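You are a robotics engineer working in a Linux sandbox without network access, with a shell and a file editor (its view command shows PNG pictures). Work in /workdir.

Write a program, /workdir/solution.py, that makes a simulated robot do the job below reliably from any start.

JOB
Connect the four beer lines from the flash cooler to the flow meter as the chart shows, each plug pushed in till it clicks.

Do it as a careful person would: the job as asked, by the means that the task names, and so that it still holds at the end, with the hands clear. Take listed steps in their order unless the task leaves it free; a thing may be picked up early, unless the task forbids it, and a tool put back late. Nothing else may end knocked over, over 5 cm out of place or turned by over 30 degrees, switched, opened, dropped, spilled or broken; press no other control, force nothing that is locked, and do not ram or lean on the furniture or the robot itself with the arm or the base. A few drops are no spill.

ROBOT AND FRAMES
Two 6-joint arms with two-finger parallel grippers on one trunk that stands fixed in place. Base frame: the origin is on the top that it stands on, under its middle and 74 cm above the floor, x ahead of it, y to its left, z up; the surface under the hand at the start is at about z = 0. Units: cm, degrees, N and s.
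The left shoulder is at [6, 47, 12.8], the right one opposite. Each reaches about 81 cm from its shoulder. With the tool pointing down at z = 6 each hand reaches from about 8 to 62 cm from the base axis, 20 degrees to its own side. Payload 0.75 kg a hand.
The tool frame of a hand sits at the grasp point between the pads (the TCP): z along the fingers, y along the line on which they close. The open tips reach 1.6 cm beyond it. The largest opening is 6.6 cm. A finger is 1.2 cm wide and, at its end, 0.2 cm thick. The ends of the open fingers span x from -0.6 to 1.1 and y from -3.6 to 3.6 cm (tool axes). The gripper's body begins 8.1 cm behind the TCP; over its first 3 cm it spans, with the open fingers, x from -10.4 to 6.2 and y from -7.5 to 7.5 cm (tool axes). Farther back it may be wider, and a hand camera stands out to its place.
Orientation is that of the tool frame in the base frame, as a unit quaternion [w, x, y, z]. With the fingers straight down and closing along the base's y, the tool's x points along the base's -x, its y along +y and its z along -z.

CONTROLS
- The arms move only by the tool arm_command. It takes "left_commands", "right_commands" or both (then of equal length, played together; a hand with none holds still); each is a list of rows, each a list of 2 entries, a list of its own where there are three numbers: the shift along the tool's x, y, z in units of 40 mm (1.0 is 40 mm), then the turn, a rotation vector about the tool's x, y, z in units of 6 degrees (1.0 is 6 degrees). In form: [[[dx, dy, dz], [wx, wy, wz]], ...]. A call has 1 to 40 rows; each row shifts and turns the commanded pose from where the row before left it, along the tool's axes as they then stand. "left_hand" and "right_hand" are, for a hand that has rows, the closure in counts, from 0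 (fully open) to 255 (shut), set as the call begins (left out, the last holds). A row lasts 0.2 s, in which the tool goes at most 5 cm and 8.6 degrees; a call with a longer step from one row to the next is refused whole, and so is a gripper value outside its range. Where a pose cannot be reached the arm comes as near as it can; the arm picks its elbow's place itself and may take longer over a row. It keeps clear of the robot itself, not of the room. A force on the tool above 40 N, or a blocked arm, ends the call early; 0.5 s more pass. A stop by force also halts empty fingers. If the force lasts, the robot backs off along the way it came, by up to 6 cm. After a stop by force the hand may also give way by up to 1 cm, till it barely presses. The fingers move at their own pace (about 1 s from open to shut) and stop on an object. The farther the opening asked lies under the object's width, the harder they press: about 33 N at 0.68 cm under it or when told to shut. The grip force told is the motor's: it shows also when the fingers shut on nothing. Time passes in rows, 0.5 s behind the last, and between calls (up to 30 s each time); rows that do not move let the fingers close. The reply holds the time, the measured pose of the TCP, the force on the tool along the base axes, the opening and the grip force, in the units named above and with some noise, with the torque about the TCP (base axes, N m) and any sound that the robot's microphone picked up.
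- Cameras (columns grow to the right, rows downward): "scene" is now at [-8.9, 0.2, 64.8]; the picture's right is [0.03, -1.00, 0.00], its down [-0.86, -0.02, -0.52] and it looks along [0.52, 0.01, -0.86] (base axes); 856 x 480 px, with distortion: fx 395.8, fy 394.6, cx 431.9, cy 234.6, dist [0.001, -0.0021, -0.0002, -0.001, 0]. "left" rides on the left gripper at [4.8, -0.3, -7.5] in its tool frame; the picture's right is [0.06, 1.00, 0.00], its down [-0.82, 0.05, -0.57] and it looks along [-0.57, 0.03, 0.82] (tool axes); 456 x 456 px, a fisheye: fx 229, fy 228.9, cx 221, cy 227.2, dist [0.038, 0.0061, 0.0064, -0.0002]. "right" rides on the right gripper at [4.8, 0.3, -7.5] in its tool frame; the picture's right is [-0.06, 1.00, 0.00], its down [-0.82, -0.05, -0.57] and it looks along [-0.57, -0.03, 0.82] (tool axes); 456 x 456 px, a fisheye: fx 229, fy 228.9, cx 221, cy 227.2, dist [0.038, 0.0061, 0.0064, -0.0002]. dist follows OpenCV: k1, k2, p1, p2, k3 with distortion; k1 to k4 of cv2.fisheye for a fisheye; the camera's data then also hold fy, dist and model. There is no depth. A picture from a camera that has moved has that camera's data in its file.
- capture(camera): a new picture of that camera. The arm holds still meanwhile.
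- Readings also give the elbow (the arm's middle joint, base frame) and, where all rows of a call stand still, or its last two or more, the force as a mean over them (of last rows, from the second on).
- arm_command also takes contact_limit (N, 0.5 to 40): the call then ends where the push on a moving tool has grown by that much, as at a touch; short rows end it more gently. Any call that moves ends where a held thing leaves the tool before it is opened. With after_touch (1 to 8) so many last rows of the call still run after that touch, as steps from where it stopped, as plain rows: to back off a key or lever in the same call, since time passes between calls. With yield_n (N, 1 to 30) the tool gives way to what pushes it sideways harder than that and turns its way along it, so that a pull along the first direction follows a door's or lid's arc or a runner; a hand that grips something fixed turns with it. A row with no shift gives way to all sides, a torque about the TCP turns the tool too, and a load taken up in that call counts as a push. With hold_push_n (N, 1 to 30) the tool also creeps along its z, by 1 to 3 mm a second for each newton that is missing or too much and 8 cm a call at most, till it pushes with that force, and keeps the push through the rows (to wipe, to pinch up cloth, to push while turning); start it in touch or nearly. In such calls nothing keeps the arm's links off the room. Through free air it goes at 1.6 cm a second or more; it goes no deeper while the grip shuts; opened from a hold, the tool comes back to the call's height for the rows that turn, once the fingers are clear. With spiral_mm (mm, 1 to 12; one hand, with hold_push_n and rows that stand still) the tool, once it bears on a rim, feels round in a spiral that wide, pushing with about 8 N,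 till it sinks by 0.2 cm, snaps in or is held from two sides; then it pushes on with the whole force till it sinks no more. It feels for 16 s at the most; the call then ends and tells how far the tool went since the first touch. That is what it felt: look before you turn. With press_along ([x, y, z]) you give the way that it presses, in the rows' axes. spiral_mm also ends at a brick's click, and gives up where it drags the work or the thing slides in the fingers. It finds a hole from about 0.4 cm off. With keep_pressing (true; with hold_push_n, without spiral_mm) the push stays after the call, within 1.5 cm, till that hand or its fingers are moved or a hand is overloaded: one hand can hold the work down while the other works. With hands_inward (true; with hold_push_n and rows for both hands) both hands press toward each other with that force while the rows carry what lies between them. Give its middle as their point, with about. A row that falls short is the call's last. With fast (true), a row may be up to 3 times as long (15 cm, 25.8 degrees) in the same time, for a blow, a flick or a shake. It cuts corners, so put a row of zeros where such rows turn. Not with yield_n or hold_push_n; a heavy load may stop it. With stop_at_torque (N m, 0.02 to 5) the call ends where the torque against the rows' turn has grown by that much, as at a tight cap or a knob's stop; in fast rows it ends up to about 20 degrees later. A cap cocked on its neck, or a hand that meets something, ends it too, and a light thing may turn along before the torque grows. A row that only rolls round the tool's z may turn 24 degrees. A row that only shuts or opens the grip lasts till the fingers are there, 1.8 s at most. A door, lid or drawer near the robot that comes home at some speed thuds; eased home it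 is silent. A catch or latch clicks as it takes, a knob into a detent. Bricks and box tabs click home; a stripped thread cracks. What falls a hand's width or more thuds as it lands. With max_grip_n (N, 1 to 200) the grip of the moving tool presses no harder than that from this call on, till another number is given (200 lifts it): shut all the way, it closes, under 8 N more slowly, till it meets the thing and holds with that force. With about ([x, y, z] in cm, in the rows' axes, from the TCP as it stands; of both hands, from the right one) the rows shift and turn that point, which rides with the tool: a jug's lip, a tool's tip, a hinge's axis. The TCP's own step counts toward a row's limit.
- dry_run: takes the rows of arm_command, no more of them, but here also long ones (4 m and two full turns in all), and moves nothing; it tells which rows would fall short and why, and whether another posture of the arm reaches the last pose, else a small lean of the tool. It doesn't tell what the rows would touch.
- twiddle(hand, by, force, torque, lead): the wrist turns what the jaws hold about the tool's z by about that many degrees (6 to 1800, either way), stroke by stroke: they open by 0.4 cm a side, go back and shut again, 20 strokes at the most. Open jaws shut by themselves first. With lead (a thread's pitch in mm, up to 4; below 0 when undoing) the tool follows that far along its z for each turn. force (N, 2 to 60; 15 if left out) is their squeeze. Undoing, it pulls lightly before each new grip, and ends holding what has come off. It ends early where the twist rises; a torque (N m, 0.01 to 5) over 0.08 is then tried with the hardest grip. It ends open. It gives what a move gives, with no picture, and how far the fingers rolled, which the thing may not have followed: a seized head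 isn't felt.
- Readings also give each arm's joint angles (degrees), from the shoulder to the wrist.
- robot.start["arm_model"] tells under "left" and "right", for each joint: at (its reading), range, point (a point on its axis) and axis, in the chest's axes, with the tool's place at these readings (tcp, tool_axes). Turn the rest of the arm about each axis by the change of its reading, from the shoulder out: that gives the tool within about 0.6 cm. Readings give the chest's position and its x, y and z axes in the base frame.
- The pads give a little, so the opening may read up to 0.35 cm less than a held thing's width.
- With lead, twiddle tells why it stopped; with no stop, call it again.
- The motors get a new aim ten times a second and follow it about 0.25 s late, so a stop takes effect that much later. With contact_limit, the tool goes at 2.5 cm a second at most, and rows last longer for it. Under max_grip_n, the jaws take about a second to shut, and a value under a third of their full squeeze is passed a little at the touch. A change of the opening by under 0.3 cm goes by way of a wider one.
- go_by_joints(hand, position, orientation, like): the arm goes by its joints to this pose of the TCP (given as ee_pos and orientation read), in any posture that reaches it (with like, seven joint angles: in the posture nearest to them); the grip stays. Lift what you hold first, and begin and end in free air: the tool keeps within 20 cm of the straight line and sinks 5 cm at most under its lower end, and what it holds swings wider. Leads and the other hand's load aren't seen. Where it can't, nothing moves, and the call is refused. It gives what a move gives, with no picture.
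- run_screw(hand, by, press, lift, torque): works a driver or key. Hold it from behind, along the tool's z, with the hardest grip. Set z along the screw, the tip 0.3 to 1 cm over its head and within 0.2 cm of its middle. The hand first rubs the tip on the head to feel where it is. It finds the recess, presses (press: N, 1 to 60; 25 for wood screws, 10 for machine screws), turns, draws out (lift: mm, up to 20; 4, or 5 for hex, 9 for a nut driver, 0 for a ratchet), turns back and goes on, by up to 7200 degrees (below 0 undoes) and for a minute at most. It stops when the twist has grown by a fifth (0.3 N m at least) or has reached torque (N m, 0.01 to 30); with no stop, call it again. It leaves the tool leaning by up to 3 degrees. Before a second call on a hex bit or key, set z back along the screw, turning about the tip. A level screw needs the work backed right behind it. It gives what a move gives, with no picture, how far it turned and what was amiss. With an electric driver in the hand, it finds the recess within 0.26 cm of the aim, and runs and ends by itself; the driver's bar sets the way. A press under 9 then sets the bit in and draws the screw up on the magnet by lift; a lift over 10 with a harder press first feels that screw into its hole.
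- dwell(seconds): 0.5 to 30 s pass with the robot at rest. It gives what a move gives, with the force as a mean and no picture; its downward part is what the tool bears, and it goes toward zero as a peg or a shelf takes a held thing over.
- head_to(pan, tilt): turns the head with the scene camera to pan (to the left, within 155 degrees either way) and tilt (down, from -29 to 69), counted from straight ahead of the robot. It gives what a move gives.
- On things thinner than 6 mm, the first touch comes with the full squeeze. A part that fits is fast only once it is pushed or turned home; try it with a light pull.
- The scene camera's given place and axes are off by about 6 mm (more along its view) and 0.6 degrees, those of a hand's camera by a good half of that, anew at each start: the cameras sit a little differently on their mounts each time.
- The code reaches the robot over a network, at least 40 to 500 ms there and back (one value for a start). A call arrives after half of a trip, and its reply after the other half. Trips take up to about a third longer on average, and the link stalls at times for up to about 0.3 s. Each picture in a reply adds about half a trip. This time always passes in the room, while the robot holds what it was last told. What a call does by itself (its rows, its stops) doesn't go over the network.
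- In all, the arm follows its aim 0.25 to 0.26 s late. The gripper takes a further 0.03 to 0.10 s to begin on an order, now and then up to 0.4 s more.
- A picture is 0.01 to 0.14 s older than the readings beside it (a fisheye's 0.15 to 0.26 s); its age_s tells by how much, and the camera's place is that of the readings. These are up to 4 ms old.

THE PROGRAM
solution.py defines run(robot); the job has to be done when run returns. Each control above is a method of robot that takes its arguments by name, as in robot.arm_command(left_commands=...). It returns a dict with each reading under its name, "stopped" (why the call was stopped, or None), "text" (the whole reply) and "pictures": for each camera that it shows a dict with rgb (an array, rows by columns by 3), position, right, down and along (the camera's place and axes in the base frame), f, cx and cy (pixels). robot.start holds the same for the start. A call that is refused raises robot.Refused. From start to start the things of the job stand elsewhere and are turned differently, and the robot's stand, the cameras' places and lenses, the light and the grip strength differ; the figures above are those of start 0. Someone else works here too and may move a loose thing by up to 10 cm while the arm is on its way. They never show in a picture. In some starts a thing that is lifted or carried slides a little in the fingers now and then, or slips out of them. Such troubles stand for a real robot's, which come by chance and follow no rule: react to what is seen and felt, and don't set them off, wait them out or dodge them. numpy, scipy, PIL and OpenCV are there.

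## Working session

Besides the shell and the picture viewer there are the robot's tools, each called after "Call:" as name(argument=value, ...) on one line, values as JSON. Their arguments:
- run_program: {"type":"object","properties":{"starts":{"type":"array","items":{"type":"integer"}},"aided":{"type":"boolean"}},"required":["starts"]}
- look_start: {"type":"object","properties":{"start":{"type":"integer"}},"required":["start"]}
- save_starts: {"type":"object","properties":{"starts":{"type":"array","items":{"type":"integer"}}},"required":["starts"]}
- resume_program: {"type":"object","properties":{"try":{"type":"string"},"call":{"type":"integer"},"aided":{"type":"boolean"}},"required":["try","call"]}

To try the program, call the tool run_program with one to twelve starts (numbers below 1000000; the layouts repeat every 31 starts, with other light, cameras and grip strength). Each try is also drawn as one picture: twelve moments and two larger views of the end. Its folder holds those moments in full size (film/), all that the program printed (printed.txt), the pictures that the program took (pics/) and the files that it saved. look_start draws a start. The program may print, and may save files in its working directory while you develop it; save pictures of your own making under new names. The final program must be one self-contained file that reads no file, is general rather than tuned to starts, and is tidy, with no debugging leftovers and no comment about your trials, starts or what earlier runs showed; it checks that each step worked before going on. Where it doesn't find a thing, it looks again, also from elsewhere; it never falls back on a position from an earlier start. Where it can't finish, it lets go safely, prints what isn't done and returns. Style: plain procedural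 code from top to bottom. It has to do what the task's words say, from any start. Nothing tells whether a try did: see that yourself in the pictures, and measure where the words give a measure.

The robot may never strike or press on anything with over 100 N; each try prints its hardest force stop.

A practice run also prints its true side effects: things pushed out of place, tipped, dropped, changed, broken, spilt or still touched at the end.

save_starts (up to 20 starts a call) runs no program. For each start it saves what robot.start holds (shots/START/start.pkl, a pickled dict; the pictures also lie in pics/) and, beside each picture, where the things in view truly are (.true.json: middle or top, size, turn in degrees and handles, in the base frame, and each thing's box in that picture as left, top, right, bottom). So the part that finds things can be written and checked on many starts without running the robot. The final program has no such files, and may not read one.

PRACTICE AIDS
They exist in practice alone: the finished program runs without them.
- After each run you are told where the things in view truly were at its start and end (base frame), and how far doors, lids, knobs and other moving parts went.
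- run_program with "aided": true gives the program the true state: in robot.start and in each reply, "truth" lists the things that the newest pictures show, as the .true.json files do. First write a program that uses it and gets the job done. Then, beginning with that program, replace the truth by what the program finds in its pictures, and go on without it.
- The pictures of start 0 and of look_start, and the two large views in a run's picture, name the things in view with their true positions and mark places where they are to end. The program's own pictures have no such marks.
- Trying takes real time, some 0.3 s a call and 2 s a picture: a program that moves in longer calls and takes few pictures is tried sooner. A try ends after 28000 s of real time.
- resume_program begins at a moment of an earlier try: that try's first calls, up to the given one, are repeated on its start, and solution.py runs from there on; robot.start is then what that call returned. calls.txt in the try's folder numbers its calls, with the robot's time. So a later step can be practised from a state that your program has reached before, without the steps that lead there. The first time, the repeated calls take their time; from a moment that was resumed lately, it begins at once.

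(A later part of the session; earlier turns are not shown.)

```bash
cd /workdir; cat src/d_hand.py src/e_socket.py src/g_move.py
```

```text
def camera_offset(picture, tcp, tool, width):
    """How far a hand's camera sits from its given place, in tool axes, judged by the open fingertips.

    Returns the offset and the share of the fingertips' outline that matches.
    """
    rgb = picture["rgb"].astype(np.float32)
    dullness = 2 * rgb.min(2) - 3 * rgb.max(2)
    outline = np.array([[-1.05, 0.55], [0.0, -0.02], [0.9, -0.02], [0.35, 1.95]])
    along = np.linspace(0.1, 0.9, 6)[:, None]

    def match(offsets):
        total = length = 0
        for side in (-1, 1):
            points = np.c_[outline[:, 0], side * (width / 2 + outline[:, 1]), np.full(4, FINGER_END)]
            pixels = project(picture, tcp + (points - offsets[:, None]) @ tool.T)
            span = np.diff(pixels, axis=1)
            slope = sample(edges, pixels[:, :-1, None] + along * span[:, :, None]).mean(2)
            total += side * (slope[..., 1] * span[..., 0] - slope[..., 0] * span[..., 1]).sum(1)
            length += np.linalg.norm(span, axis=2).sum(1)
        return total / length

    offset = np.zeros(3)
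    for blur, spread in ((3.0, 0.4), (1.0, 0.1)):
        edges = edge_field(dullness, blur, 6.0)
        offset = search(match, offset, [spread] * 3, 6)
    return offset, float(match(offset[None])[0])


# ---------------------------------------------------------------- seeing sockets

def grey_image(picture):
    return np.sqrt(picture["rgb"].astype(np.float32).mean(2) * 128)


def socket_likeness(picture, free, centres):
    """How much each place looks like a dark bore in an even grey ring; free marks the pixels that count."""
    grey = grey_image(picture)

    def level(points):
        pixels = project(picture, centres[..., None, :] + points)
        values, weights = sample(grey, pixels), sample(free, pixels) + 1e-4
        mean = np.average(values, -1, weights)
        return mean, np.sqrt(np.average(np.square(values - mean[..., None]), -1, weights)), weights.mean(-1)

    bore, _, bore_seen = level(circle(0.55 * BORE_RADIUS, 6))
    ring, uneven, ring_seen = level(circle((BORE_RADIUS + RING_RADIUS) / 2 + 0.03, 12))
    return np.maximum(ring - bore - 1.5 * uneven, 0) / (ring + 10) * ramp(np.minimum(bore_seen, ring_seen), 0.1, 0.45)


def row_places(centres, frames):
    """The four sockets of rows with these middles and frames, from left to right."""
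    steps = (1.5 - np.arange(4))[:, None] * SOCKET_PITCH
    return centres[..., None, :] + steps * frames[..., None, :, 1]


def rows_in_scene(picture):
    """The middles of the cooler's and the meter's rows of sockets, or None. The meter's face is the dark one."""
    step = SOCKET_PITCH / 22
    grid = np.stack(np.meshgrid(np.arange(35, 70, step), np.arange(-40, 70, step), [SOCKET_HEIGHT]), -1)[:, :, 0]
    likeness = socket_likeness(picture, np.ones(picture["rgb"].shape[:2], np.float32), grid)
    likeness = cv2.dilate(likeness.astype(np.float32), np.ones((3, 3), np.uint8))
    scores = np.max([np.prod([np.roll(likeness, (22 * i - 33, round(slant * (i - 1.5))), (0, 1)) for i in range(4)], 0)
                     for slant in (-1.3, 0, 1.3)], 0) ** 0.25
    scores = cv2.blur(scores, (3, 3))
    middles = []
    for _ in range(2):
        if scores.max() < 0.05:
            return None
        middles.append(grid[np.unravel_index(scores.argmax(), scores.shape)])
        scores[np.abs(grid[..., 1] - middles[-1][1]) < 4 * SOCKET_PITCH] = 0
    between = np.array([[0, i * SOCKET_PITCH, 0] for i in (-1, 0, 1)])
    middles.sort(key=lambda middle: -sample(grey_image(picture), project(picture, middle + between)).mean())
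    return {"cooler": middles[0], "meter": middles[1]}


def ring_match(picture, edges, centres, frames):
    """How well sockets lie on the picture's edges: the sum along the rims of bore and ring, in pixels."""
    total = 0
    for radius in (BORE_RADIUS, RING_RADIUS):
        pixels = project(picture, centres[..., None, :] + circle(radius, 28) @ np.swapaxes(frames, -1, -2))
        span = (np.roll(pixels, -1, -2) - np.roll(pixels, 1, -2)) / 2
        slope = sample(edges, pixels)
        flux = slope[..., 0] * span[..., 1] - slope[..., 1] * span[..., 0]
        total += 1.5 * flux.sum(-1) if radius == BORE_RADIUS else np.maximum(-flux, 0.5 * flux).sum(-1)
    return total


def fit_row(picture, near):
    """The middle and frame of the row of sockets near a point, seen whole by a hand's camera, or None."""
    step = 0.15
    aside, up = np.arange(-16, 16, step), np.arange(-6, 6, step)
    grid = near + np.stack(np.meshgrid([0], aside, up, indexing="ij"), -1)[0]
    likeness = socket_likeness(picture, np.ones(picture["rgb"].shape[:2], np.float32), grid).astype(np.float32)
    peaks = np.argwhere((likeness == cv2.dilate(likeness, np.ones((15, 15), np.uint8))) & (likeness > 0.1))
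    spots = grid[tuple(peaks[np.argsort(-likeness[tuple(peaks.T)])[:8]].T)]
    fours = [np.array(four) for four in itertools.combinations(sorted(spots, key=lambda spot: -spot[1]), 4)]
    if not fours:
        return None
    four = min(fours, key=lambda spots: np.abs(np.diff(spots, axis=0) + [0, SOCKET_PITCH, 0]).sum())
    if np.abs(np.diff(four, axis=0) + [0, SOCKET_PITCH, 0]).max() > 1.5 or np.abs(np.diff(four, 2, axis=0)).max() > 0.7:
        return None

    def poses(rows):
        return four.mean(0) + rows[:, :3], Rotation.from_euler("xz", rows[:, 3:], degrees=True).as_matrix()

    def near_peaks(rows):
        return -np.square(project(picture, row_places(*poses(rows))) - project(picture, four)).sum((1, 2))

    def on_edges(rows):
        centres, frames = poses(rows)
        return ring_match(picture, edges, row_places(centres, frames), frames[:, None]).sum(1)

    edges = edge_field(grey_image(picture), 0.9, 2.0)
    best = search(near_peaks, np.zeros(5), [2.5, 1, 1.5, 4, 5], 14)
    centres, frames = poses(search(on_edges, best, [0.15, 0.08, 0.1, 0.4, 0.8], 8)[None])
    return centres[0], frames[0]


def fit_socket(picture, free, near, frame, within, depth):
    """The middle of the socket near a point, or None. depth tells how far off the point may be along the view."""
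    steps = np.arange(-within, within, 0.06)
    grid = near + np.stack(np.meshgrid([0], steps, steps), -1).reshape(-1, 3) @ frame.T
    likeness = socket_likeness(picture, free, grid)
    if likeness.max() < 0.12:
        return None
    spot = grid[likeness > 0.9 * likeness.max()].mean(0)
    ways = np.array([unit(spot - picture["position"]), frame[:, 1], frame[:, 2]])
    edges = edge_field(grey_image(picture), 0.9, 2.0) * cv2.erode(free, np.ones((3, 3), np.uint8))[..., None]

    def score(rows):
        return ring_match(picture, edges, spot + rows @ ways, frame) - np.square(rows[:, 0] / depth)

    return spot + search(score, np.zeros(3), [depth, 0.12, 0.12], 8) @ ways


# ---------------------------------------------------------------- arms
# A pose is [x, y, z, yaw, pitch, roll]. At zero angles the fingers point down; pitch leans their tips
# toward yaw, which is the way a held plug points, and roll turns the hand about that way.

def tool_frame(pose):
    return Rotation.from_euler("ZXY", [pose[3], pose[5], 180 - pose[4]], degrees=True).as_matrix()


def wrapped(angle):
    return (angle + 180) % 360 - 180


def pose_of(position, frame, yaw_near):
    yaw, roll, lean = Rotation.from_matrix(frame).as_euler("ZXY", degrees=True)
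    return np.r_[position, yaw_near + wrapped(yaw - yaw_near), wrapped(180 - lean), roll]


def arm_chain(start, hand):
    """An arm's joint axes, ranges and tool in the base frame, as they stand at the start."""
    model, chest = start["arm_model"][hand], np.array(start["chest axes"], float)
    chain = {name: np.array(model[name], float)[JOINTS] for name in ("at", "range", "point", "axis")}
    chain["point"] = chain["point"] @ chest + start["chest position"]
    chain["axis"] = unit(chain["axis"] @ chest)
    chain["tcp"] = np.array(model["tcp"]) @ chest + start["chest position"]
    chain["tool"] = Rotation.from_matrix((np.array(model["tool_axes"]) @ chest).T).as_matrix()
    return chain


def forward(chain, joints):
    """The tool's position and frame at these joint angles, and its motion for a radian of each joint."""
    turns = Rotation.from_rotvec(chain["axis"] * (joints - chain["at"])[:, None], degrees=True).as_matrix()
    frame, shift, points, axes = np.eye(3), np.zeros(3), [], []
    for point, axis, rotation in zip(chain["point"], chain["axis"], turns):
        points.append(frame @ point + shift)
        axes.append(frame @ axis)
        shift = shift + frame @ (point - rotation @ point)
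        frame = frame @ rotation
    position = frame @ chain["tcp"] + shift
    return position, frame @ chain["tool"], np.c_[np.cross(axes, position - np.array(points)), 20 * np.array(axes)].T


def inverse(chain, joints, pose):
    """The joint angles near the given ones that put the tool at a pose, or None."""
    wanted = tool_frame(pose)
    for _ in range(25):
        position, frame, motion = forward(chain, joints)
        error = np.r_[pose[:3] - position, 20 * Rotation.from_matrix(wanted @ frame.T).as_rotvec()]
        if np.linalg.norm(error) < 0.005:
            return joints
        step = np.degrees(np.linalg.solve(motion.T @ motion + 0.3 * np.eye(6), motion.T @ error))
        joints = joints + step * min(1, 20 / np.abs(step).max())
    return None


def between(first, last, step, swing):
    """Poses on the straight way from first (left out) to last, at most step cm and swing degrees apart."""
    change = last - first
    count = int(max(np.linalg.norm(change[:3]) / step, np.linalg.norm(change[3:]) / swing)) + 1
    return [first + change * (i + 1) / count for i in range(count)]


def route_margin(chain, joints, poses):
    """By how many degrees the arm stays off its stops, its full stretch and a straight wrist along a route."""
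    margin = np.inf
    for first, last in zip(poses, poses[1:]):
        for pose in between(first, last, 10, 20):
            joints = inverse(chain, joints, pose)
            if joints is None:
                return -np.inf
            margin = min(margin, *(joints - chain["range"][:, 0]), *(chain["range"][:, 1] - joints),
                         (joints[2] - STRAIGHT_ELBOW) / 2, joints[4] - 5)
            if margin < 0:
                return margin
    return margin


def take_readings(rig, reply):
    for hand in HANDS:
        arm = rig[hand]
        w, x, y, z = reply[hand + "_orientation"]
        arm["pose"] = pose_of(reply[hand + "_ee_pos"], Rotation.from_quat([x, y, z, w]).as_matrix(), arm["aim"][3])
        coarse = np.array(reply[hand + "_joint angles"], float)[JOINTS]
        fine = inverse(arm["chain"], coarse, arm["pose"])
        arm["joints"] = coarse if fine is None else fine
        arm["width"], arm["force"] = reply[hand + "_width"], np.array(reply[hand + "_contact_force"])
    rig["clicks"] += any(line.startswith("heard") and ("snap" in line or "click" in line)
                         for line in reply["text"].splitlines())


def command(rig, hand, poses, opening=None, **options):
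    """Send the hand's aim through these poses, a row each. Returns the reply."""
    arm, rows = rig[hand], []
    for first, last in zip([arm["aim"]] + poses, poses):
        frame = tool_frame(first)
        swing = Rotation.from_matrix(frame.T @ tool_frame(last)).as_rotvec(degrees=True)
        rows.append([((last[:3] - first[:3]) @ frame / 4).tolist(), (swing / 6).tolist()])
    if opening is not None:
        options[hand + "_hand"] = round(255 * (1 - opening / FULL_OPENING))
    reply = rig["robot"].arm_command(**{hand + "_commands": rows}, **options)
    arm["aim"] = poses[-1]
    take_readings(rig, reply)
    if reply["stopped"]:
        arm["aim"], arm["lead"] = arm["pose"], np.zeros(6)
    return reply


def aim_with_lead(arm, joints, lead):
    return pose_of(*forward(arm["chain"], joints + lead)[:2], arm["aim"][3])


def move(rig, hand, pose, step=3.0, opening=None):
    """Go straight to a pose through free air. Returns whether the hand got there unhindered.

    A joint trails its aim by its dead band, so the aim leads by that much in the way the joint is going.
    """
    arm = rig[hand]
    before = near_end = joints = arm["joints"]
    for passed in between(arm["pose"], pose, 4, 10):
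        near_end, joints = joints, inverse(arm["chain"], joints, passed)
        if joints is None:
            return False
    way = np.sign(joints - near_end) * (np.abs(joints - near_end) > 0.025)
    lead = np.where(way == 0, arm["lead"], way * DEAD_BAND)
    aim = aim_with_lead(arm, joints, lead)
    aim[3] = pose[3] + wrapped(aim[3] - pose[3])
    poses = between(arm["aim"], aim, step, min(2.2 * step + 1, 7))
    poses[-1:] = [(poses[-2] + 2 * aim) / 3, aim, aim] if len(poses) > 1 else [aim, aim]
    for first in range(0, len(poses), 40):
        if command(rig, hand, poses[first:first + 40], opening)["stopped"]:
            return False
    moved = (arm["joints"] - before) * way > 0.06
    arm["lead"] = np.where(moved, lead, np.clip(joints + lead - arm["joints"], -DEAD_BAND, DEAD_BAND))
    arm["aim"] = aim_with_lead(arm, arm["joints"], arm["lead"])
    return bool(np.linalg.norm(arm["pose"][:3] - pose[:3]) < 2.5)


def follow(rig, hand, poses, step=3.0, opening=None):
    return all(move(rig, hand, pose, step, opening) for pose in poses)


def tool_point(arm, point):
    """Where a point given in the tool's axes is now."""
    return arm["pose"][:3] + tool_frame(arm["pose"]) @ point


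def press(rig, hand, pose, point, way, force):
    """Aim so that the hand, if something holds it at a pose, pushes there with a force along way and no other."""
    arm = rig[hand]
    joints = inverse(arm["chain"], arm["joints"], pose)
    if joints is None:
        return
    _, frame, motion = forward(arm["chain"], joints)
    torques = motion.T @ np.r_[way, np.cross(frame @ point, way) / 20] * force / 100
    going = np.sign(np.linalg.lstsq(motion, np.r_[way, 0, 0, 0], rcond=None)[0])
    aim = aim_with_lead(arm, joints, np.degrees(torques / STIFFNESS) + going * DEAD_BAND)
    command(rig, hand, between(arm["aim"], aim, 0.6, 2.5) + [aim] * (1 if force < 15 else 5))


def relax(rig, hand):
    """Stop pushing, without moving the hand."""
    arm = rig[hand]
    command(rig, hand, between(arm["aim"], arm["pose"], 0.8, 3))
    arm["lead"] = np.zeros(6)


def touch(rig, hand, shift):
    """Shift the hand until it meets something. Returns whether it did."""
    aim = rig[hand]["aim"]
    return bool(command(rig, hand, between(aim, aim + np.r_[shift, 0, 0, 0], 0.2, 5), contact_limit=4)["stopped"])


def touch_down(rig, hand, depth):
    """Lower the hand by at most depth until it meets something, then ease off."""
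    if touch(rig, hand, -depth * UP):
        command(rig, hand, [rig[hand]["aim"] + np.r_[0.4 * UP, 0, 0, 0]])


def set_opening(rig, hand, opening):
    command(rig, hand, [rig[hand]["aim"]] * 5, opening)


def look(rig, hand):
    """A picture from a hand's camera, with the camera's place corrected."""
    picture = dict(rig["robot"].capture(camera=hand)["pictures"][hand])
    picture["position"] = picture["position"] + tool_frame(rig[hand]["pose"]) @ rig[hand]["camera"]
    return picture


def make_rig(robot):
    """What the program knows of the robot: for each hand its chain, its aim and its readings."""
    rig = {"robot": robot, "clicks": 0, "rows": {}, "done": []}
    for hand in HANDS:
        rig[hand] = {"chain": arm_chain(robot.start, hand), "aim": np.zeros(6), "lead": np.zeros(6),
                     "camera": np.zeros(3), "offset": np.zeros(3), "rows": {}}
    take_readings(rig, robot.start)
    for hand in HANDS:
        rig[hand]["aim"] = rig[hand]["pose"]
    return rig
```

```bash
cd /workdir; cat src/h_plan.py src/i_job.py
```

```text
# ---------------------------------------------------------------- planning
# Each hand has its own idea of where things are; its offset leads there from the head camera's.

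def shifted(pose, shift):
    return pose + np.r_[shift, 0, 0, 0]


def hold_pose(centre, yaw, pitch, roll):
    """The pose at which the fingers lie on a level plug's body."""
    offset = [-0.1 - 0.018 * pitch, 0, HOLD_HEIGHT + 0.015 * abs(roll)]
    return np.r_[centre + turn("ZX", [yaw, roll]) @ offset, yaw, pitch, roll]


def row_of(rig, hand, name):
    """A unit's row of sockets as a hand finds it: its middle and its frame."""
    return rig[hand]["rows"].get(name, (rig["rows"][name] + rig[hand]["offset"], np.eye(3)))


def socket_of(rig, hand, job):
    colour, name = job
    return row_places(*row_of(rig, hand, name))[CHART[colour][name]]


def obstacles(rig, hand):
    """Boxes (low corner, high corner) around the units, what stands near them and the plugs that are in."""
    boxes = [row_of(rig, hand, name)[0] + box for name in KEEP_OUT for box in np.array(KEEP_OUT[name])]
    boxes += [socket_of(rig, hand, job) + [[-4, -0.8, -0.8], [0, 0.8, 0.8]] for job in rig["done"]]
    return np.array(boxes)


def clearance(rig, hand, poses):
    """The least room that the hand has along a route, after an allowance for the error of its readings."""
    boxes, balls = obstacles(rig, hand), np.concatenate([HAND_BALLS, np.multiply(HAND_BALLS, [1, -1, 1, 1])])
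    passed = [pose for first, last in zip(poses, poses[1:]) for pose in between(first, last, 3, 12)]
    points = np.array([pose[:3] + balls[:, :3] @ tool_frame(pose).T for pose in passed])[:, :, None]
    outside = np.maximum(boxes[:, 0] - points, points - boxes[:, 1])
    distances = np.linalg.norm(np.maximum(outside, 0), axis=3) + np.minimum(outside.max(3), 0)
    return float((distances.min((0, 2)) - balls[:, 3] - 0.3 - 0.06 * np.abs(balls[:, 2])).min())


def route_score(rig, hand, poses, tight=0):
    """Above 0 if the hand can go through these poses from its parking place. The last tight ones may near a unit."""
    room = clearance(rig, hand, poses[:len(poses) - tight])
    if room < 0:
        return room
    margin = route_margin(rig[hand]["chain"], rig[hand]["parked"], [PARK[hand]] + poses)
    return min(margin, 6 * room, 14)


def way_down(rig, grasp):
    """Poses from high up to a grasp on the table, the last but one of them for a first look."""
    high = np.r_[min(grasp[0], rig["rows"]["meter"][0] - 12), grasp[1], 20, grasp[3], min(grasp[4], 30), grasp[5]]
    return [high, shifted(grasp, 7 * UP), grasp]


def way_across(rig, grasp, goal):
    """Poses that lift a plug, draw it back from the units and turn it above a goal."""
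    back = rig["rows"]["meter"][0] - 17
    return [shifted(grasp, 7 * UP),
            np.r_[min(grasp[0], back), 0.85 * grasp[1] + 0.15 * goal[1], 13, grasp[3], min(grasp[4], 30), grasp[5]],
            np.r_[min(goal[0], back), goal[1], 13, goal[3], min(goal[4], 30), goal[5]]]


def way_in(rig, hand, job, pitch, roll):
    """Poses that bring a held plug in front of a job's socket, and into it."""
    way = row_of(rig, hand, job[1])[1][:, 0]
    home = hold_pose(socket_of(rig, hand, job) - (BODY_HALF + 0.4) * way, heading(way), pitch, roll)
    return [shifted(home, [-14, 0, 9]), shifted(home, [-8, 0, 3]), home]


def plan_plugging(rig, job, place, yaw):
    """The best way to take a plug from the table straight to its socket, or None."""
    plans = []
    for hand, pitch in itertools.product(HANDS, PITCHES[job[1]]):
        if job[1] not in rig[hand]["rows"]:
            continue
        centre = np.r_[place[:2] + rig[hand]["offset"][:2], place[2]]
        grasps = [way_down(rig, hold_pose(centre, yaw, pitch, roll)) for roll in ROLLS[:5]]
        entries = [way_in(rig, hand, job, pitch, roll) for roll in (0, -12, 12, -24, 24)]
        down = max(grasps, key=lambda poses: route_score(rig, hand, poses) - 0.02 * abs(poses[-1][5]) ** 1.7)
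        entry = max(entries, key=lambda poses: route_score(rig, hand, poses, 1) - 0.15 * abs(poses[-1][5]))
        across = way_across(rig, down[-1], entry[1]) + [entry[1]]
        score = route_score(rig, hand, down + across + [entry[2]], 1)
        if score > 0:
            plans.append({"hand": hand, "centre": centre, "yaw": yaw, "down": down, "across": across, "direct": True,
                          "score": score - 0.2 * abs(down[-1][5]) - 0.05 * abs(entry[-1][5]) - 0.04 * pitch})
    return max(plans, key=lambda plan: plan["score"], default=None)


def resting_places(rig, job, near):
    """Places and yaws on the bare table from which a plug can be taken straight to its socket, the best first."""
    colour, name = job
    socket, outward = row_places(rig["rows"][name], np.eye(3))[CHART[colour][name]], 1 if name == "cooler" else -1
    places = [np.array([socket[0] - back, socket[1] + outward * aside, BODY_RADIUS])
              for aside, back in itertools.product(range(-6, 22, 3), range(13, 29, 3))]
    around = np.array(list(itertools.product(np.arange(-2.5, 2.6, 0.5), np.arange(-5, 5.1, 0.5), [0])))
    bare = sample(rig["masks"]["table"], project(rig["scene"], np.array(places)[:, None] + around)).mean(1)
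    for index in np.argsort(np.linalg.norm(places - near, axis=1) - 100 * bare)[:16]:
        plans = [plan_plugging(rig, job, places[index], outward * yaw) for yaw in (65, 95)]
        if all(plan and plan["score"] > 5 for plan in plans):
            yield places[index], outward * 70


def plan_moving(rig, job, place, yaw):
    """A way to lay a plug where it can be taken to its socket from, or None."""
    for rest_place, rest_yaw in itertools.islice(resting_places(rig, job, place), 4):
        plans = []
        for hand, flip, pitch, roll in itertools.product(HANDS, (0, -180, 180), (5, 25, 45), ROLLS):
            offset = np.r_[rig[hand]["offset"][:2], 0]
            down = way_down(rig, hold_pose(place + offset, yaw + flip, pitch, roll))
            if abs(yaw + flip) > 200 or route_score(rig, hand, down) <= 0:
                continue
            rest = hold_pose(rest_place + offset, yaw + flip + wrapped(rest_yaw - yaw), pitch, 0)
            across = way_across(rig, down[-1], rest) + [shifted(rest, 3 * UP)]
            score = route_score(rig, hand, down + across + [rest])
            if score > 0:
                plans.append({"hand": hand, "centre": place + offset, "yaw": yaw, "down": down, "across": across,
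                              "direct": False,
                              "score": score - 0.2 * abs(roll) - 0.02 * abs(flip) - 0.05 * abs(pitch - 25)})
        if plans:
            return max(plans, key=lambda plan: plan["score"])
    return None


# ---------------------------------------------------------------- looking around

def park(rig, hand):
    """Raise the hand and take it to its place at the side, out of the head camera's view."""
    pose = rig[hand]["pose"]
    if pose[2] < 18:
        move(rig, hand, shifted(pose, [-3, 0, 5]))
        move(rig, hand, np.r_[min(pose[0] - 3, 33), pose[1], 20, pose[3], min(pose[4], 30), pose[5]])
    if not move(rig, hand, PARK[hand], 4.0, FULL_OPENING):
        x, y, z, w = Rotation.from_matrix(tool_frame(PARK[hand])).as_quat()
        take_readings(rig, rig["robot"].go_by_joints(hand=hand, position=list(PARK[hand][:3]), orientation=[w, x, y, z],
                                                     like=list(np.insert(rig[hand]["parked"], 2, 0))))
        rig[hand]["aim"] = pose_of(PARK[hand][:3], tool_frame(PARK[hand]), 0)
        move(rig, hand, PARK[hand], 4.0, FULL_OPENING)


def look_over_table(rig, view):
    """Keep a new picture from the head camera, taken with the head turned to this view."""
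    if view != rig.get("view"):
        rig["robot"].head_to(pan=view[0], tilt=view[1])
        rig["robot"].dwell(seconds=0.5)
    rig["view"], rig["scene"] = view, rig["robot"].capture(camera="scene")["pictures"]["scene"]
    rig["masks"] = colour_masks(rig["scene"])


def calibrate(rig, hand):
    """Find where the hand's camera sits, from its view of the open fingers over the table."""
    arm = rig[hand]
    picture = rig["robot"].capture(camera=hand)["pictures"][hand]
    return camera_offset(picture, arm["pose"][:3], tool_frame(arm["pose"]), arm["width"])


def survey(rig, hand, name):
    """Find a unit's row of sockets with a hand's camera, from as many places as it takes."""
    middle, inward = rig["rows"][name], -1 if hand == "left" else 1
    for back, aside in ((12, 0), (12, -5), (14, -9), (15, 0), (10, -3)):
        pose = np.array([middle[0] - back, middle[1] + inward * aside, 14, 0, 45, 0])
        if route_score(rig, hand, [shifted(pose, [-4, 0, 6]), pose]) < 3:
            continue
        if follow(rig, hand, [shifted(pose, [-4, 0, 6]), pose]):
            row = fit_row(look(rig, hand), middle)
            if row and np.linalg.norm(row[0] - middle) < 7:
                rig[hand]["rows"][name] = row
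                rig[hand]["offset"] = np.mean([row[0] - rig["rows"][key] for key, row in rig[hand]["rows"].items()], 0)
                return


def loose_plugs(rig, colour):
    """The loose plugs of a line in the head camera's picture, as {unit it belongs in: (centre, yaw)}."""
    ends = [name for name in ("meter", "cooler") if (colour, name) not in rig["done"]]
    face = rig["rows"]["meter"][0]
    found = []
    for score, centre, yaw in find_plugs(rig["scene"], rig["masks"], colour, np.array([face - 25, 18]), 52):
        behind = any(centre[0] > row[0] - 1 and abs(centre[1] - row[1]) < 13 for row in rig["rows"].values())
        if score > 0.3 and not behind and centre[0] < face + 10:
            found.append((centre, yaw))
    if len(found) < len(ends):
        return {}
    return dict(zip(ends, sorted(found[:len(ends)], key=lambda plug: plug[0][1])))


# ---------------------------------------------------------------- taking a plug and putting it down

def plug_on_table(rig, hand, colour, centre, yaw, within):
    """The centre and yaw of the plug that the hand's camera sees near a place, or None."""
    picture = look(rig, hand)
    near = np.r_[centre[:2], BODY_RADIUS]
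    for score, spot, way in find_plugs(picture, colour_masks(picture), colour, near, within):
        if score > 0.25 and abs(wrapped(way - yaw)) < 35:
            spot, frame, quality = fit_plug(picture, colour, spot, turn("z", way), [0.8, 0.6, 0.6, 8, 4, 10], True)
            if quality > 0.35:
                return spot, yaw + wrapped(heading(frame[:, 0]) - yaw)
    return None


def held_plug(rig, hand, picture, colour, hold):
    """The held plug's centre and frame in the tool's axes, fitted near its last hold, or None."""
    tcp, tool = rig[hand]["pose"][:3], tool_frame(rig[hand]["pose"])
    centre, frame, quality = fit_plug(picture, colour, tcp + tool @ hold[0], tool @ hold[1],
                                      [0.6, 0.25, 0.4, 4, 6, 2], rig[hand]["pose"][4] < 38)
    return (tool.T @ (centre - tcp), tool.T @ frame) if quality > 0.35 else None


def holding(rig, hand):
    return 1.2 < rig[hand]["width"] < 1.8


def pick_up(rig, plan, colour):
    """Shut the fingers on a planned plug. Returns its centre and frame in the tool's axes, or None."""
    hand, centre, yaw, grasp = plan["hand"], plan["centre"], plan["yaw"], plan["down"][-1]
    arm, turned = rig[hand], grasp[3] - yaw
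    if not follow(rig, hand, plan["down"][:-1], opening=2.6):
        return None
    for within in (6, 3, 3):
        seen = plug_on_table(rig, hand, colour, centre, yaw, within)
        if seen is None:
            return None
        centre, yaw = seen
        grasps = [hold_pose(centre, yaw + turned, grasp[4], grasp[5] + more) for more in (0, -5, 5, -10, 10)]
        grasp = next((pose for pose in grasps if abs(pose[5]) < 39
                      and clearance(rig, hand, [shifted(pose, 3.2 * UP), pose]) > -0.4), None)
        if grasp is None:
            return None
        if within < 6 and np.linalg.norm(arm["pose"][:2] - grasp[:2]) < 0.6:
            break
        if not move(rig, hand, shifted(grasp, 3.2 * UP), 1.5):
            return None
    follow(rig, hand, [shifted(grasp, height * UP) for height in (2.1, 1.3)], 1.0)
    touch_down(rig, hand, 2.8)
    set_opening(rig, hand, 1.85)
    touch_down(rig, hand, 1.6)
    set_opening(rig, hand, 0)
    if not holding(rig, hand):
        return None
    tool = tool_frame(grasp)
    hold = tool.T @ (centre - grasp[:3]), tool.T @ turn("ZX", [grasp[3], grasp[5]])
    if not plan["direct"]:
        return hold
    seen = held_plug(rig, hand, look(rig, hand), colour, hold)
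    return seen if seen and np.abs((seen[0] - hold[0]) @ hold[1]).max() < 0.7 else None


def let_go(rig, hand):
    """Open the fingers a little and draw them up and away from whatever lay between them."""
    set_opening(rig, hand, 3.0)
    pose = rig[hand]["pose"]
    move(rig, hand, shifted(pose, 2 * UP - 2 * tool_frame(pose)[:, 2]), 1.0)


def lay_down(rig, hand):
    """Lower a held plug to the table, clear of the units, and let go of it."""
    pose, back = rig[hand]["pose"], rig["rows"]["meter"][0] - 14
    if pose[0] > back + 2 and pose[2] > 4:
        move(rig, hand, shifted(pose, [back - 4 - pose[0], 0, 1]), 1.5)
    pose = rig[hand]["pose"]
    move(rig, hand, np.r_[pose[:2], min(pose[2], 5), pose[3:]], 1.5)
    touch_down(rig, hand, 4.5)
    let_go(rig, hand)


# ---------------------------------------------------------------- plugging in

def finger_gap(rig, hand, picture, hold):
    """A mask of the pixels that show what lies beyond the shut fingers and their plug."""
    arm = rig[hand]
    tcp, tool, side = arm["pose"][:3], tool_frame(arm["pose"]), arm["width"] / 2 + 0.12
    depths = np.linspace(-6, 4, 12)
    gap = np.array([[-1.05, side, z] for z in depths] + [[-1.05, -side, z] for z in depths[::-1]])
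    parts = ((-BODY_HALF, BODY_RADIUS + 0.08), (BODY_HALF, BODY_RADIUS + 0.08), (TIP, STEM_RADIUS + 0.04))
    plug = hold[0] + np.concatenate([circle(radius, 16) + [along, 0, 0] for along, radius in parts]) @ hold[1].T
    free = np.zeros(picture["rgb"].shape[:2], np.uint8)
    cv2.fillPoly(free, [np.rint(project(picture, tcp + gap @ tool.T)).astype(np.int32)], 1)
    for points in (plug[:32], plug[16:]):
        cv2.fillPoly(free, [cv2.convexHull(np.rint(project(picture, tcp + points @ tool.T)).astype(np.int32))], 0)
    return free.astype(np.float32)


def tip_of(hold):
    return hold[0] + TIP * hold[1][:, 0]


def bring_tip(rig, hand, hold, place, frame):
    """Move the held plug's tip to a place near the sockets. Returns whether it got there, still held."""
    return move(rig, hand, np.r_[place - frame @ tip_of(hold), pose_of(place, frame, 0)[3:]], 1.0) and holding(rig, hand)


def slide_in(rig, hand, hold, goal, way, tool):
    """Feed the held plug's tip to a place on a unit's face and push lightly. Returns whether its stem went in."""
    arm, tip, stray = rig[hand], tip_of(hold), np.zeros(3)
    for back in (1.9, 1.3, 0.8, 0.35):
        if not bring_tip(rig, hand, hold, goal - back * way + stray, tool):
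            return False
        stray = 0.35 * (back < 1) * np.cross(way, np.cross(tool_point(arm, tip) - goal, way))
    line, depth = pose_of(goal + stray - tool @ tip, tool, 0), -0.1
    for force in (0, 3, 6, 9, 12):
        press(rig, hand, shifted(line, min(depth + 0.4, FIRST_STOP) * way), tip, way, force)
        depth = (tool_point(arm, tip) - goal) @ way
        if depth > FIRST_STOP - 0.25 or force and depth < 0.2:
            break
    return depth > 0.6


def enter_socket(rig, hand, job, hold):
    """Find a job's socket past the held plug and slide the plug's stem into it. Returns the socket, or None.

    The tip first touches the ring under the bore: that gives the socket's distance, and the picture its bearing.
    """
    colour, arm, frame = job[0], rig[hand], row_of(rig, hand, job[1])[1]
    socket, way, up, tool = socket_of(rig, hand, job), frame[:, 0], frame[:, 2], tool_frame(arm["pose"])

    def sight(within, depth):
        picture = look(rig, hand)
        seen = held_plug(rig, hand, picture, colour, hold)
        if seen is None:
            return None, None
        near = socket + way * ((tool_point(arm, tip_of(seen)) - socket) @ way) * (depth < 0.1)
        return seen, fit_socket(picture, finger_gap(rig, hand, picture, seen), near, frame, within, depth)

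    for aside in (0, 1.3, -1.3):
        if not bring_tip(rig, hand, hold, socket + frame @ [-4.5, aside, -1.3], tool):
            return None
        hold, seen = sight(2.5, 1.0)
        if hold is None or seen is not None:
            break
    if seen is None:
        return None
    socket = seen
    for attempt, misses in enumerate(MISSES):
        if not all(bring_tip(rig, hand, hold, socket - back * way - 0.9 * up, tool) for back in (2.2, 1.2)):
            return None
        for _ in range(3):
            touch(rig, hand, 3.0 * way)
            touched = arm["pose"]
            press(rig, hand, touched, tip_of(hold), way, 4)
            if (arm["pose"][:3] - touched[:3]) @ way < 0.3:
                break
        hold, socket = sight(1.6, 0.02)
        if socket is None:
            back_off(rig, hand, way)
            return None
        for aside, raised in misses:
            back_off(rig, hand, way)
            if slide_in(rig, hand, hold, socket + frame @ [0, aside, raised], way, tool):
                return tool_point(arm, tip_of(hold))
        back_off(rig, hand, way)
    return None


def back_off(rig, hand, way):
    relax(rig, hand)
    move(rig, hand, shifted(rig[hand]["pose"], -1.2 * way), 1.0)


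def push_till_click(rig, hand, point, way, forces):
    """Push ever harder until there is a click. Returns whether there was one."""
    clicks, home = rig["clicks"], shifted(rig[hand]["pose"], 0.45 * way)
    for force in forces:
        press(rig, hand, home, point, way, force)
        if rig["clicks"] > clicks:
            break
    relax(rig, hand)
    return rig["clicks"] > clicks


def push_home(rig, hand, job, hold, tip):
    """Push a plug whose stem is in its socket till it clicks; if the fingers slip, from behind its body."""
    arm = rig[hand]
    way, corner = arm["rows"][job[1]][1][:, 0], np.array([-0.6, 0, FINGER_END])
    if push_till_click(rig, hand, hold[0], way, (16, 21, 25)):
        return True
    set_opening(rig, hand, 2.3)
    for _ in range(2):
        move(rig, hand, shifted(arm["pose"], tip - 5.2 * way - tool_point(arm, corner)), 0.8)
    set_opening(rig, hand, 1.05)
    for _ in range(3):
        touch(rig, hand, 1.5 * way)
        if push_till_click(rig, hand, corner, way, (12, 20, 25, 29, 32)):
            return True
    return False


def carry_out(rig, job, plan):
    """Pick up a plug and plug it in or lay it elsewhere, as the plan says. Returns whether that went well."""
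    hand = plan["hand"]
    hold = pick_up(rig, plan, job[0])
    if hold is None:
        let_go(rig, hand)
        return False
    lift = shifted(rig[hand]["pose"], 7 * UP)
    carried = all(move(rig, hand, pose, 2.0) and holding(rig, hand) for pose in [lift] + plan["across"][1:])
    tip = enter_socket(rig, hand, job, hold) if carried and plan["direct"] else None
    if tip is not None:
        if push_home(rig, hand, job, hold, tip):
            rig["done"].append(job)
        let_go(rig, hand)
        return job in rig["done"]
    if holding(rig, hand):
        lay_down(rig, hand)
    return carried and not plan["direct"]


# ---------------------------------------------------------------- the job

def next_step(rig, failures):
    """The job to do next and its plan, or None if no loose plug can be taken."""
    plugs = {(colour, name): plug for colour in ORDER for name, plug in loose_plugs(rig, colour).items()}
    for job in sorted(plugs, key=lambda job: failures[job] // 2):
        planners = (plan_moving, plan_plugging) if failures[job] % 3 == 2 else (plan_plugging, plan_moving)
        for planner in planners:
            plan = planner(rig, job, *plugs[job])
            if plan:
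                return job, plan
    return None


def run(robot):
    rig = make_rig(robot)
    for hand in HANDS:
        first = calibrate(rig, hand)
        move(rig, hand, PARK[hand], 4.0, FULL_OPENING)
        rig[hand]["parked"] = rig[hand]["joints"]
        rig[hand]["camera"] = max(first, calibrate(rig, hand), key=lambda fit: fit[1])[0]
    for view in VIEWS:
        look_over_table(rig, view)
        rig["rows"] = rows_in_scene(rig["scene"])
        if rig["rows"]:
            break
    else:
        print("Not done: the cooler and the meter were not found, no line is connected.")
        return
    for hand, names in (("left", ("cooler", "meter")), ("right", ("meter",))):
        for name in names:
            survey(rig, hand, name)
        park(rig, hand)

    jobs = list(itertools.product(COLOURS, ("meter", "cooler")))
    failures, blind = dict.fromkeys(jobs, 0), 0
    for _ in range(18):
        if len(rig["done"]) == len(jobs) or blind == len(VIEWS):
            break
        look_over_table(rig, VIEWS[blind])
        step = next_step(rig, failures)
        blind = 0 if step else blind + 1
        if step:
            failures[step[0]] += not carry_out(rig, *step)
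            park(rig, step[1]["hand"])
    for colour, name in jobs:
        if (colour, name) not in rig["done"]:
            print(f"Not done: the {colour} line is not plugged into the {name}.")
```

```bash
cd /workdir; cat dev/build.sh dev/dbg.py dev/sum.py dev/util.py dev/mkset.py dev/t14.py; ls dev runs | head -150; nproc
```

```text
#!/bin/bash
# build.sh [extra files appended after the sources]
cat /workdir/src/*.py "$@" > /workdir/solution.py
python3 -m py_compile /workdir/solution.py

# ======== debug helpers (never in the final file)
import pickle, traceback
np.set_printoptions(precision=2,suppress=True,linewidth=200)
LOG=[]; CMD=[]; D={'truth':[], 'n':0, 'clock':0}
def extra(r): return [l[:60] for l in r['text'].split('\n') if not l.startswith(('clock','left_','right_','chest','head ','left j','right j','stops so'))]
def things(r):
    T=r.get('truth') or []; return T['things'] if isinstance(T,dict) else T
def tplugs(T,col):
    P=[np.array(t['centre']) for t in T if t['name']==col+' line plug']
    E=[np.array(t['corners']) for t in T if t['name']==col+' beer line' and 'corners' in t]
    out=[]
    for c in P:
        a=np.zeros(3)
        if E:
            e=E[0][np.argmin(np.linalg.norm(E[0]-c,axis=1))]; a=(c-e)/np.linalg.norm(c-e)
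        out.append((c,a))
    return sorted(out,key=lambda t:-t[0][1])
class Spy:
    def __init__(s,robot): s.r=robot; s.start=robot.start; s.Refused=robot.Refused
    def __getattr__(s,name):
        def call(**k):
            r=getattr(s.r,name)(**k); D['n']+=1; D['clock']=r.get('clock',D['clock'])
            if name=='capture':
                D['truth']=things(r); p=dict(r['pictures'][k['camera']]); p['rgb']=cv2.imencode('.png',p['rgb'])[1]
                rig=D.get('rig'); a=rig.get(k['camera']) if rig and k['camera']!='scene' else None
                LOG.append(('pic',D['n'],k['camera'],p,None if a is None else {x:a[x] for x in ('pose','width','camera')},D['truth']))
            e=[l for l in extra(r) if l!='taken' and 'force on the tool changed' not in l and not l.startswith('stopped in row')] if name!='head_to' else []
            if r.get('stopped') and 'as much as was asked' not in r['stopped']: e.append(r['stopped'][:150])
            if e: say('!!',name,e)
            return r
        return call
OUT=open('log.txt','w')
def say(*a): print('%4d %4d'%(D['n'],D['clock']),*a,file=OUT,flush=True)
def short(v):
    if isinstance(v,(float,np.floating)): return '%.2f'%v
    if isinstance(v,np.ndarray): return 'ypr'+str(Rotation.from_matrix(v).as_euler('ZYX',degrees=True).round(1)) if v.shape==(3,3) else str(v)
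    if isinstance(v,(tuple,list)): return '('+', '.join(short(x) for x in v)+')'
    if isinstance(v,dict): return '{'+', '.join(k+': '+short(x) for k,x in v.items() if k not in ('down','across'))+'}'
    return str(v)
def watch(name,note=None):
    f=globals()[name]
    def g(*a,**k):
        r=f(*a,**k); t=note(a,r) if note else short(r)
        if t is not None: say(name,t)
        if name not in('make_rig','command'): LOG.append((name,D['n'],[x for x in a if not isinstance(x,(dict,Spy)) and not (isinstance(x,np.ndarray) and x.size>50)],r))
        return r
    globals()[name]=g
def near_truth(col,c):
    P=tplugs(D['truth'],col)
    if not P: return ''
    c,a=min(P,key=lambda p:np.linalg.norm(p[0]-c)); return ' true %s %s'%(c,a)
def _rig(a,r): D['rig']=r
def _cmd(a,r):
    arm=a[0][a[1]]; CMD.append(dict(n=D['n'],hand=a[1],aim=a[2][-1],pose=arm['pose'],joints=arm['joints'],F=arm['force'],M=np.array(r[a[1]+'_moment']),w=arm['width'],stopped=r['stopped'],rows=len(a[2])))
def _held(a,r):
    if r is None: return None
    p=a[0][a[1]]['pose']; F=turn('ZX',[p[3],p[5]]); T=tool_frame(p)
    return 'offset %s in-hand %s w %.2f tip %s'%(F.T@T@r[0],short(F.T@T@r[1]),a[0][a[1]]['width'],p[:3]+T@tip_of(r))
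watch('make_rig',_rig); watch('command',_cmd)
for n in ('camera_offset','rows_in_scene','fit_row','fit_socket','push_home','carry_out'): watch(n)
watch('enter_socket',lambda a,r: short(r))
watch('pick_up',lambda a,r: 'ok' if r else 'FAILED w %.2f'%a[0][a[1]['hand']]['width'])
watch('held_plug',_held)
watch('fit_plug',lambda a,r: short(r)+near_truth(a[1],r[0]))
watch('move',lambda a,r: None if r else 'FAILED %s at %s'%(a[2],a[0][a[1]]['pose']))
watch('press',lambda a,r: 'f %.0f off %s F %s w %.2f'%(a[5],tool_point(a[0][a[1]],a[3])-(a[2][:3]+tool_frame(a[2])@a[3]),a[0][a[1]]['force'],a[0][a[1]]['width'])+' tcp %s'%a[0][a[1]]['pose'])
watch('bring_tip',lambda a,r: 'off %s'%(tool_point(a[0][a[1]],tip_of(a[2]))-a[3]))
watch('slide_in',lambda a,r: '%s off %s'%(r,tool_point(a[0][a[1]],tip_of(a[2]))-a[3]))
watch('touch',lambda a,r: '%s at %s'%(r,a[0][a[1]]['pose']))
watch('push_till_click')
watch('next_step',lambda a,r: '========== '+(short(r)+' grasp %s to %s'%(r[1]['down'][-1],r[1]['across'][-1]) if r else 'None'))
_run=run
def run(robot):
    try: _run(Spy(robot))
    except Exception: traceback.print_exc(file=__import__('sys').stdout)
    rig=D['rig']; pickle.dump((LOG,CMD,{k:v for k,v in rig.items() if k not in ('robot','scene','masks')}),open('log.pkl','wb'))
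    print('.\n'*0+'DONE',len(rig['done']),'of 8 after',D['n'],'calls')
import sys,glob,re
for d in sorted(glob.glob('/workdir/runs/%s*/log.txt'%sys.argv[1]),key=lambda d:int(re.findall(r'start(\d+)',d)[0])):
    print('##',d.split('/')[-2]); cur=''
    for l in open(d):
        w=l.split(); n,t,k=w[:3]; rest=' '.join(w[3:])
        if k=='next_step':
            if cur: print(cur)
            m=re.search(r'\(\((\w+), (\w+)\), \{hand: (\w).*centre: \[(.*?)\].*direct: (\w+), score: (\S+)\}.*grasp \[(.*?)\]',rest)
            if m:
                c=[float(x) for x in m[4].split()]; g=[float(x) for x in m[7].split()]
                cur='%s %s %s%s %s (%.0f,%.0f) %.0f/%.0f/%.0f'%(n,m[1][:3],m[2][0],m[3].upper(),'' if m[5]=='True' else 'MOVE',c[0],c[1],*g[3:])
            else: cur=n+' '+rest[10:60]
        elif k=='pick_up' and 'FAIL' in rest: cur+=' pick'+rest
        elif k=='slide_in': cur+=' in' if 'True' in rest else ' miss'
        elif k=='move': cur+=' moveFAIL@'+n
        elif k=='enter_socket' and 'None' in rest: cur+=' enterFAIL'
        elif k=='push_till_click': cur+=' click' if 'True' in rest else ' noclick'
        elif k=='carry_out' and 'False' in rest: cur+=' FAILED'
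        elif k=='!!' and 'snap' not in rest:
            e=re.sub(r"'hardest press[^']*',? ?",'',rest.split(' ',1)[1])
            if len(e)>3: cur+=' @'+n+e[:70]
        elif k=='note': cur+=' <'+rest+'>'
    print(cur)
import glob, json, pickle, sys, time, cv2, numpy as np
np.set_printoptions(precision=2,suppress=True,linewidth=160)
exec(''.join(open(f).read() for f in sorted(glob.glob('/workdir/src/*.py'))))
def load(path):
    p=json.load(open(path.replace('.png','.json'))); p={k:(np.array(v) if isinstance(v,list) else v) for k,v in p.items()}
    p['rgb']=cv2.imread(path)[:,:,::-1].copy(); return p
def pic(run,n,cam): return load(glob.glob(f'/workdir/runs/{run}*/pics/{n:03d}_{cam}.png')[0])
def draw_plug(p,c,F,w=70,k=5,gamma=0.7,flip=True):
    m=project(p,c).astype(int); o=m-w//2
    im=cv2.getRectSubPix(p['rgb'][:,:,::-1].copy(),(w,w),(float(o[0]+(w-1)/2),float(o[1]+(w-1)/2)))
    im=cv2.resize((255*(im/255.)**gamma).astype(np.uint8),None,fx=k,fy=k,interpolation=cv2.INTER_CUBIC)
    a=np.radians(np.arange(8)*45+22.5)
    for u0,u1,r in ((-BODY_HALF,BODY_HALF,BODY_RADIUS),(TIP,TIP,STEM_RADIUS)):
        for u in (u0,u1):
            q=(project(p,c+np.c_[a*0+u,np.cos(a)*r/.924,np.sin(a)*r/.924]@F.T)-o+.5)*k-.5
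            for x in q: cv2.circle(im,tuple(np.round(x).astype(int)),2,(255,0,255),-1)
    return im[::-1,::-1].copy() if flip else im
def sheet(ims,cols,name='/workdir/dev/a.png'):
    ims=list(ims)
    while len(ims)%cols: ims.append(ims[0]*0)
    cv2.imwrite(name,np.vstack([np.hstack(ims[i:i+cols]) for i in range(0,len(ims),cols)]))
def runlog(run):
    LOG,CMD,rig=pickle.load(open(sorted(glob.glob(f'/workdir/runs/{run}*/log.pkl'),key=len)[0],'rb'))
    P={}
    for l in LOG:
        if l[0]=='pic':
            p=dict(l[3]); p['rgb']=cv2.imdecode(p['rgb'],1); p['truth']=l[5]; p['cam']=l[2]
            if l[4]: p.update(l[4]); p['position']=p['position']+tool_frame(p['pose'])@p['camera']
            P[l[1]]=p
    return LOG,CMD,rig,P
def crop(p,c,w=110,k=3,gamma=0.7,marks=(),text=''):
    m=project(p,c).astype(int); o=m-w//2
    im=cv2.getRectSubPix(p['rgb'][:,:,::-1].copy(),(w,w),(float(o[0]+(w-1)/2),float(o[1]+(w-1)/2)))
    im=cv2.resize((255*(im/255.)**gamma).astype(np.uint8),None,fx=k,fy=k,interpolation=cv2.INTER_CUBIC)
    for pts,col in marks:
        for x in (project(p,pts)-o+.5)*k-.5: cv2.circle(im,tuple(np.round(x).astype(int)),1,col,-1)
    if p['model']=='fisheye': im=im[::-1,::-1].copy()
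    cv2.putText(im,text,(3,15),0,.5,(0,255,255),1); return im
def plugpts(c,F):
    a=np.radians(np.arange(8)*45+22.5)
    return np.concatenate([c+np.c_[a*0+u,np.cos(a)*r/.924,np.sin(a)*r/.924]@F.T for u,r in ((-BODY_HALF,.8),(BODY_HALF,.8),(TIP,.37))])
def ringpts(s): return np.concatenate([s+circle(RING_RADIUS,16),s+circle(BORE_RADIUS,8)])

_cache={}
def R(run):
    if run not in _cache: _cache[run]=runlog(run+'/' if False else run)
    return _cache[run]
def show(items,cols=5,w=130,k=2.4,gamma=0.7):
    ims=[]
    for run,n in items:
        LOG,CMD,rig,P=R(run); p=P[n]
        fits=[l for l in LOG if l[0]=='fit_plug' and l[1]==n]; socks=[l for l in LOG if l[0]=='fit_socket' and l[1]==n and l[3] is not None]
        marks=[(plugpts(*l[3][:2]),(255,0,255)) for l in fits]+[(ringpts(l[3]),(0,255,0)) for l in socks]
        c=fits[-1][3][0] if fits else None
        if c is None:
            l=[l for l in LOG if l[0]=='fit_plug' and l[1]<n][-1]; c=l[3][0]
        ims.append(crop(p,c,w,k,gamma,marks,'%s %d'%(run[-7:],n)))
    sheet(ims,cols)
def fits():
    S=pickle.load(open('/workdir/dev/fits.pkl','rb'))
    return S
def pic_of(s):
    p=dict(s['p']); p['rgb']=cv2.imdecode(p['png'],1); return p
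exec(open('dev/util.py').read())
# collect all plug fits of the given runs as small crops
import os
S=pickle.load(open('dev/fits.pkl','rb')) if os.path.exists('dev/fits.pkl') else {}
for d in sorted(sum([glob.glob(f'runs/{a}*/log.pkl') for a in sys.argv[1:]],[])):
    run=d.split('/')[1]; LOG,CMD,rig,P=runlog(run)
    held={l[1]:l for l in LOG if l[0]=='held_plug'}
    for i,l in enumerate(LOG):
        if l[0]=='fit_plug' and l[1] in P:
            p=P[l[1]]; q={k:v for k,v in p.items() if k!='rgb'}; q['png']=cv2.imencode('.png',p['rgb'])[1]
            S[(run,l[1])]=dict(p=q,colour=l[2][0],start=l[2][1:],fit=l[3],held=l[1] in held,hold=held[l[1]][2][-1] if l[1] in held else None)
pickle.dump(S,open('dev/fits.pkl','wb')); print(len(S))
exec(open('dev/util.py').read())
S=fits()
K=[k for k,s in S.items() if s['colour'] in('red','yellow','blue') and not s['held'] and s['p']['pose'][2]<6.5][::4]
K+=[k for k,s in S.items() if s['colour'] in('red','yellow') and s['held'] and s['p']['pose'][2]<3][::2]
F={}; t=time.time()
for k in K:
    s=S[k]; p=pic_of(s); F[k]=(p,)+fit_plug(p,s['colour'],*s['fit'][:2],[.6,.3,.4,5,6,3])
print(len(K),(time.time()-t)/len(K),np.mean([f[3] for f in F.values()]))
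def q(parts):
    global PLUG_PARTS
    keep=PLUG_PARTS; PLUG_PARTS=parts; out=[]
    for k in K[::2]:
        p,c,Fr,_=F[k]; out.append(fit_plug(p,S[k]['colour'],c,Fr,[.5,.3,.4,5,6,3])[2])
    PLUG_PARTS=keep; return round(np.mean(out),3)
def parts(h=1.28,t=2.9,rs=.4,f=-2.2,rf=.52): return [(-h,h,.8,8),(h,t,rs,16),(f,-h,rf,16)]
for name,vals in eval(sys.argv[1]).items(): print(name,[(v,q(parts(**{name:v}))) for v in vals],flush=True)
dev:
a.png
build.sh
cal.py
dbg.py
fits.pkl
geo.py
kin.py
lag.py
m0.png
m1.png
m2.png
m3.png
m4.png
m5.png
mkset.py
model0.py
mont.py
sheet.py
src_018
sum.py
t1.py
t10.py
t11.py
t12.py
t13.py
t14.py
t2.py
t3.py
t4.py
t5.py
t6.py
t7.py
t8.py
t9.py
util.py
x10.py
x11.py
x12.py
x13.py
x9.py
xlib.py

runs:
002_start1
004_start0
005_start0
006_start0
007_start0
008_start0
009_start2
009_start6
010_start0
011_start0
012_start0
013_start0
014_start0
015_start0
016_start0
017_start0
017_start1
017_start4
017_start5
018_start0
018_start10
018_start12
018_start20
018_start3
018_start4
018_start5
018_start8
2
```

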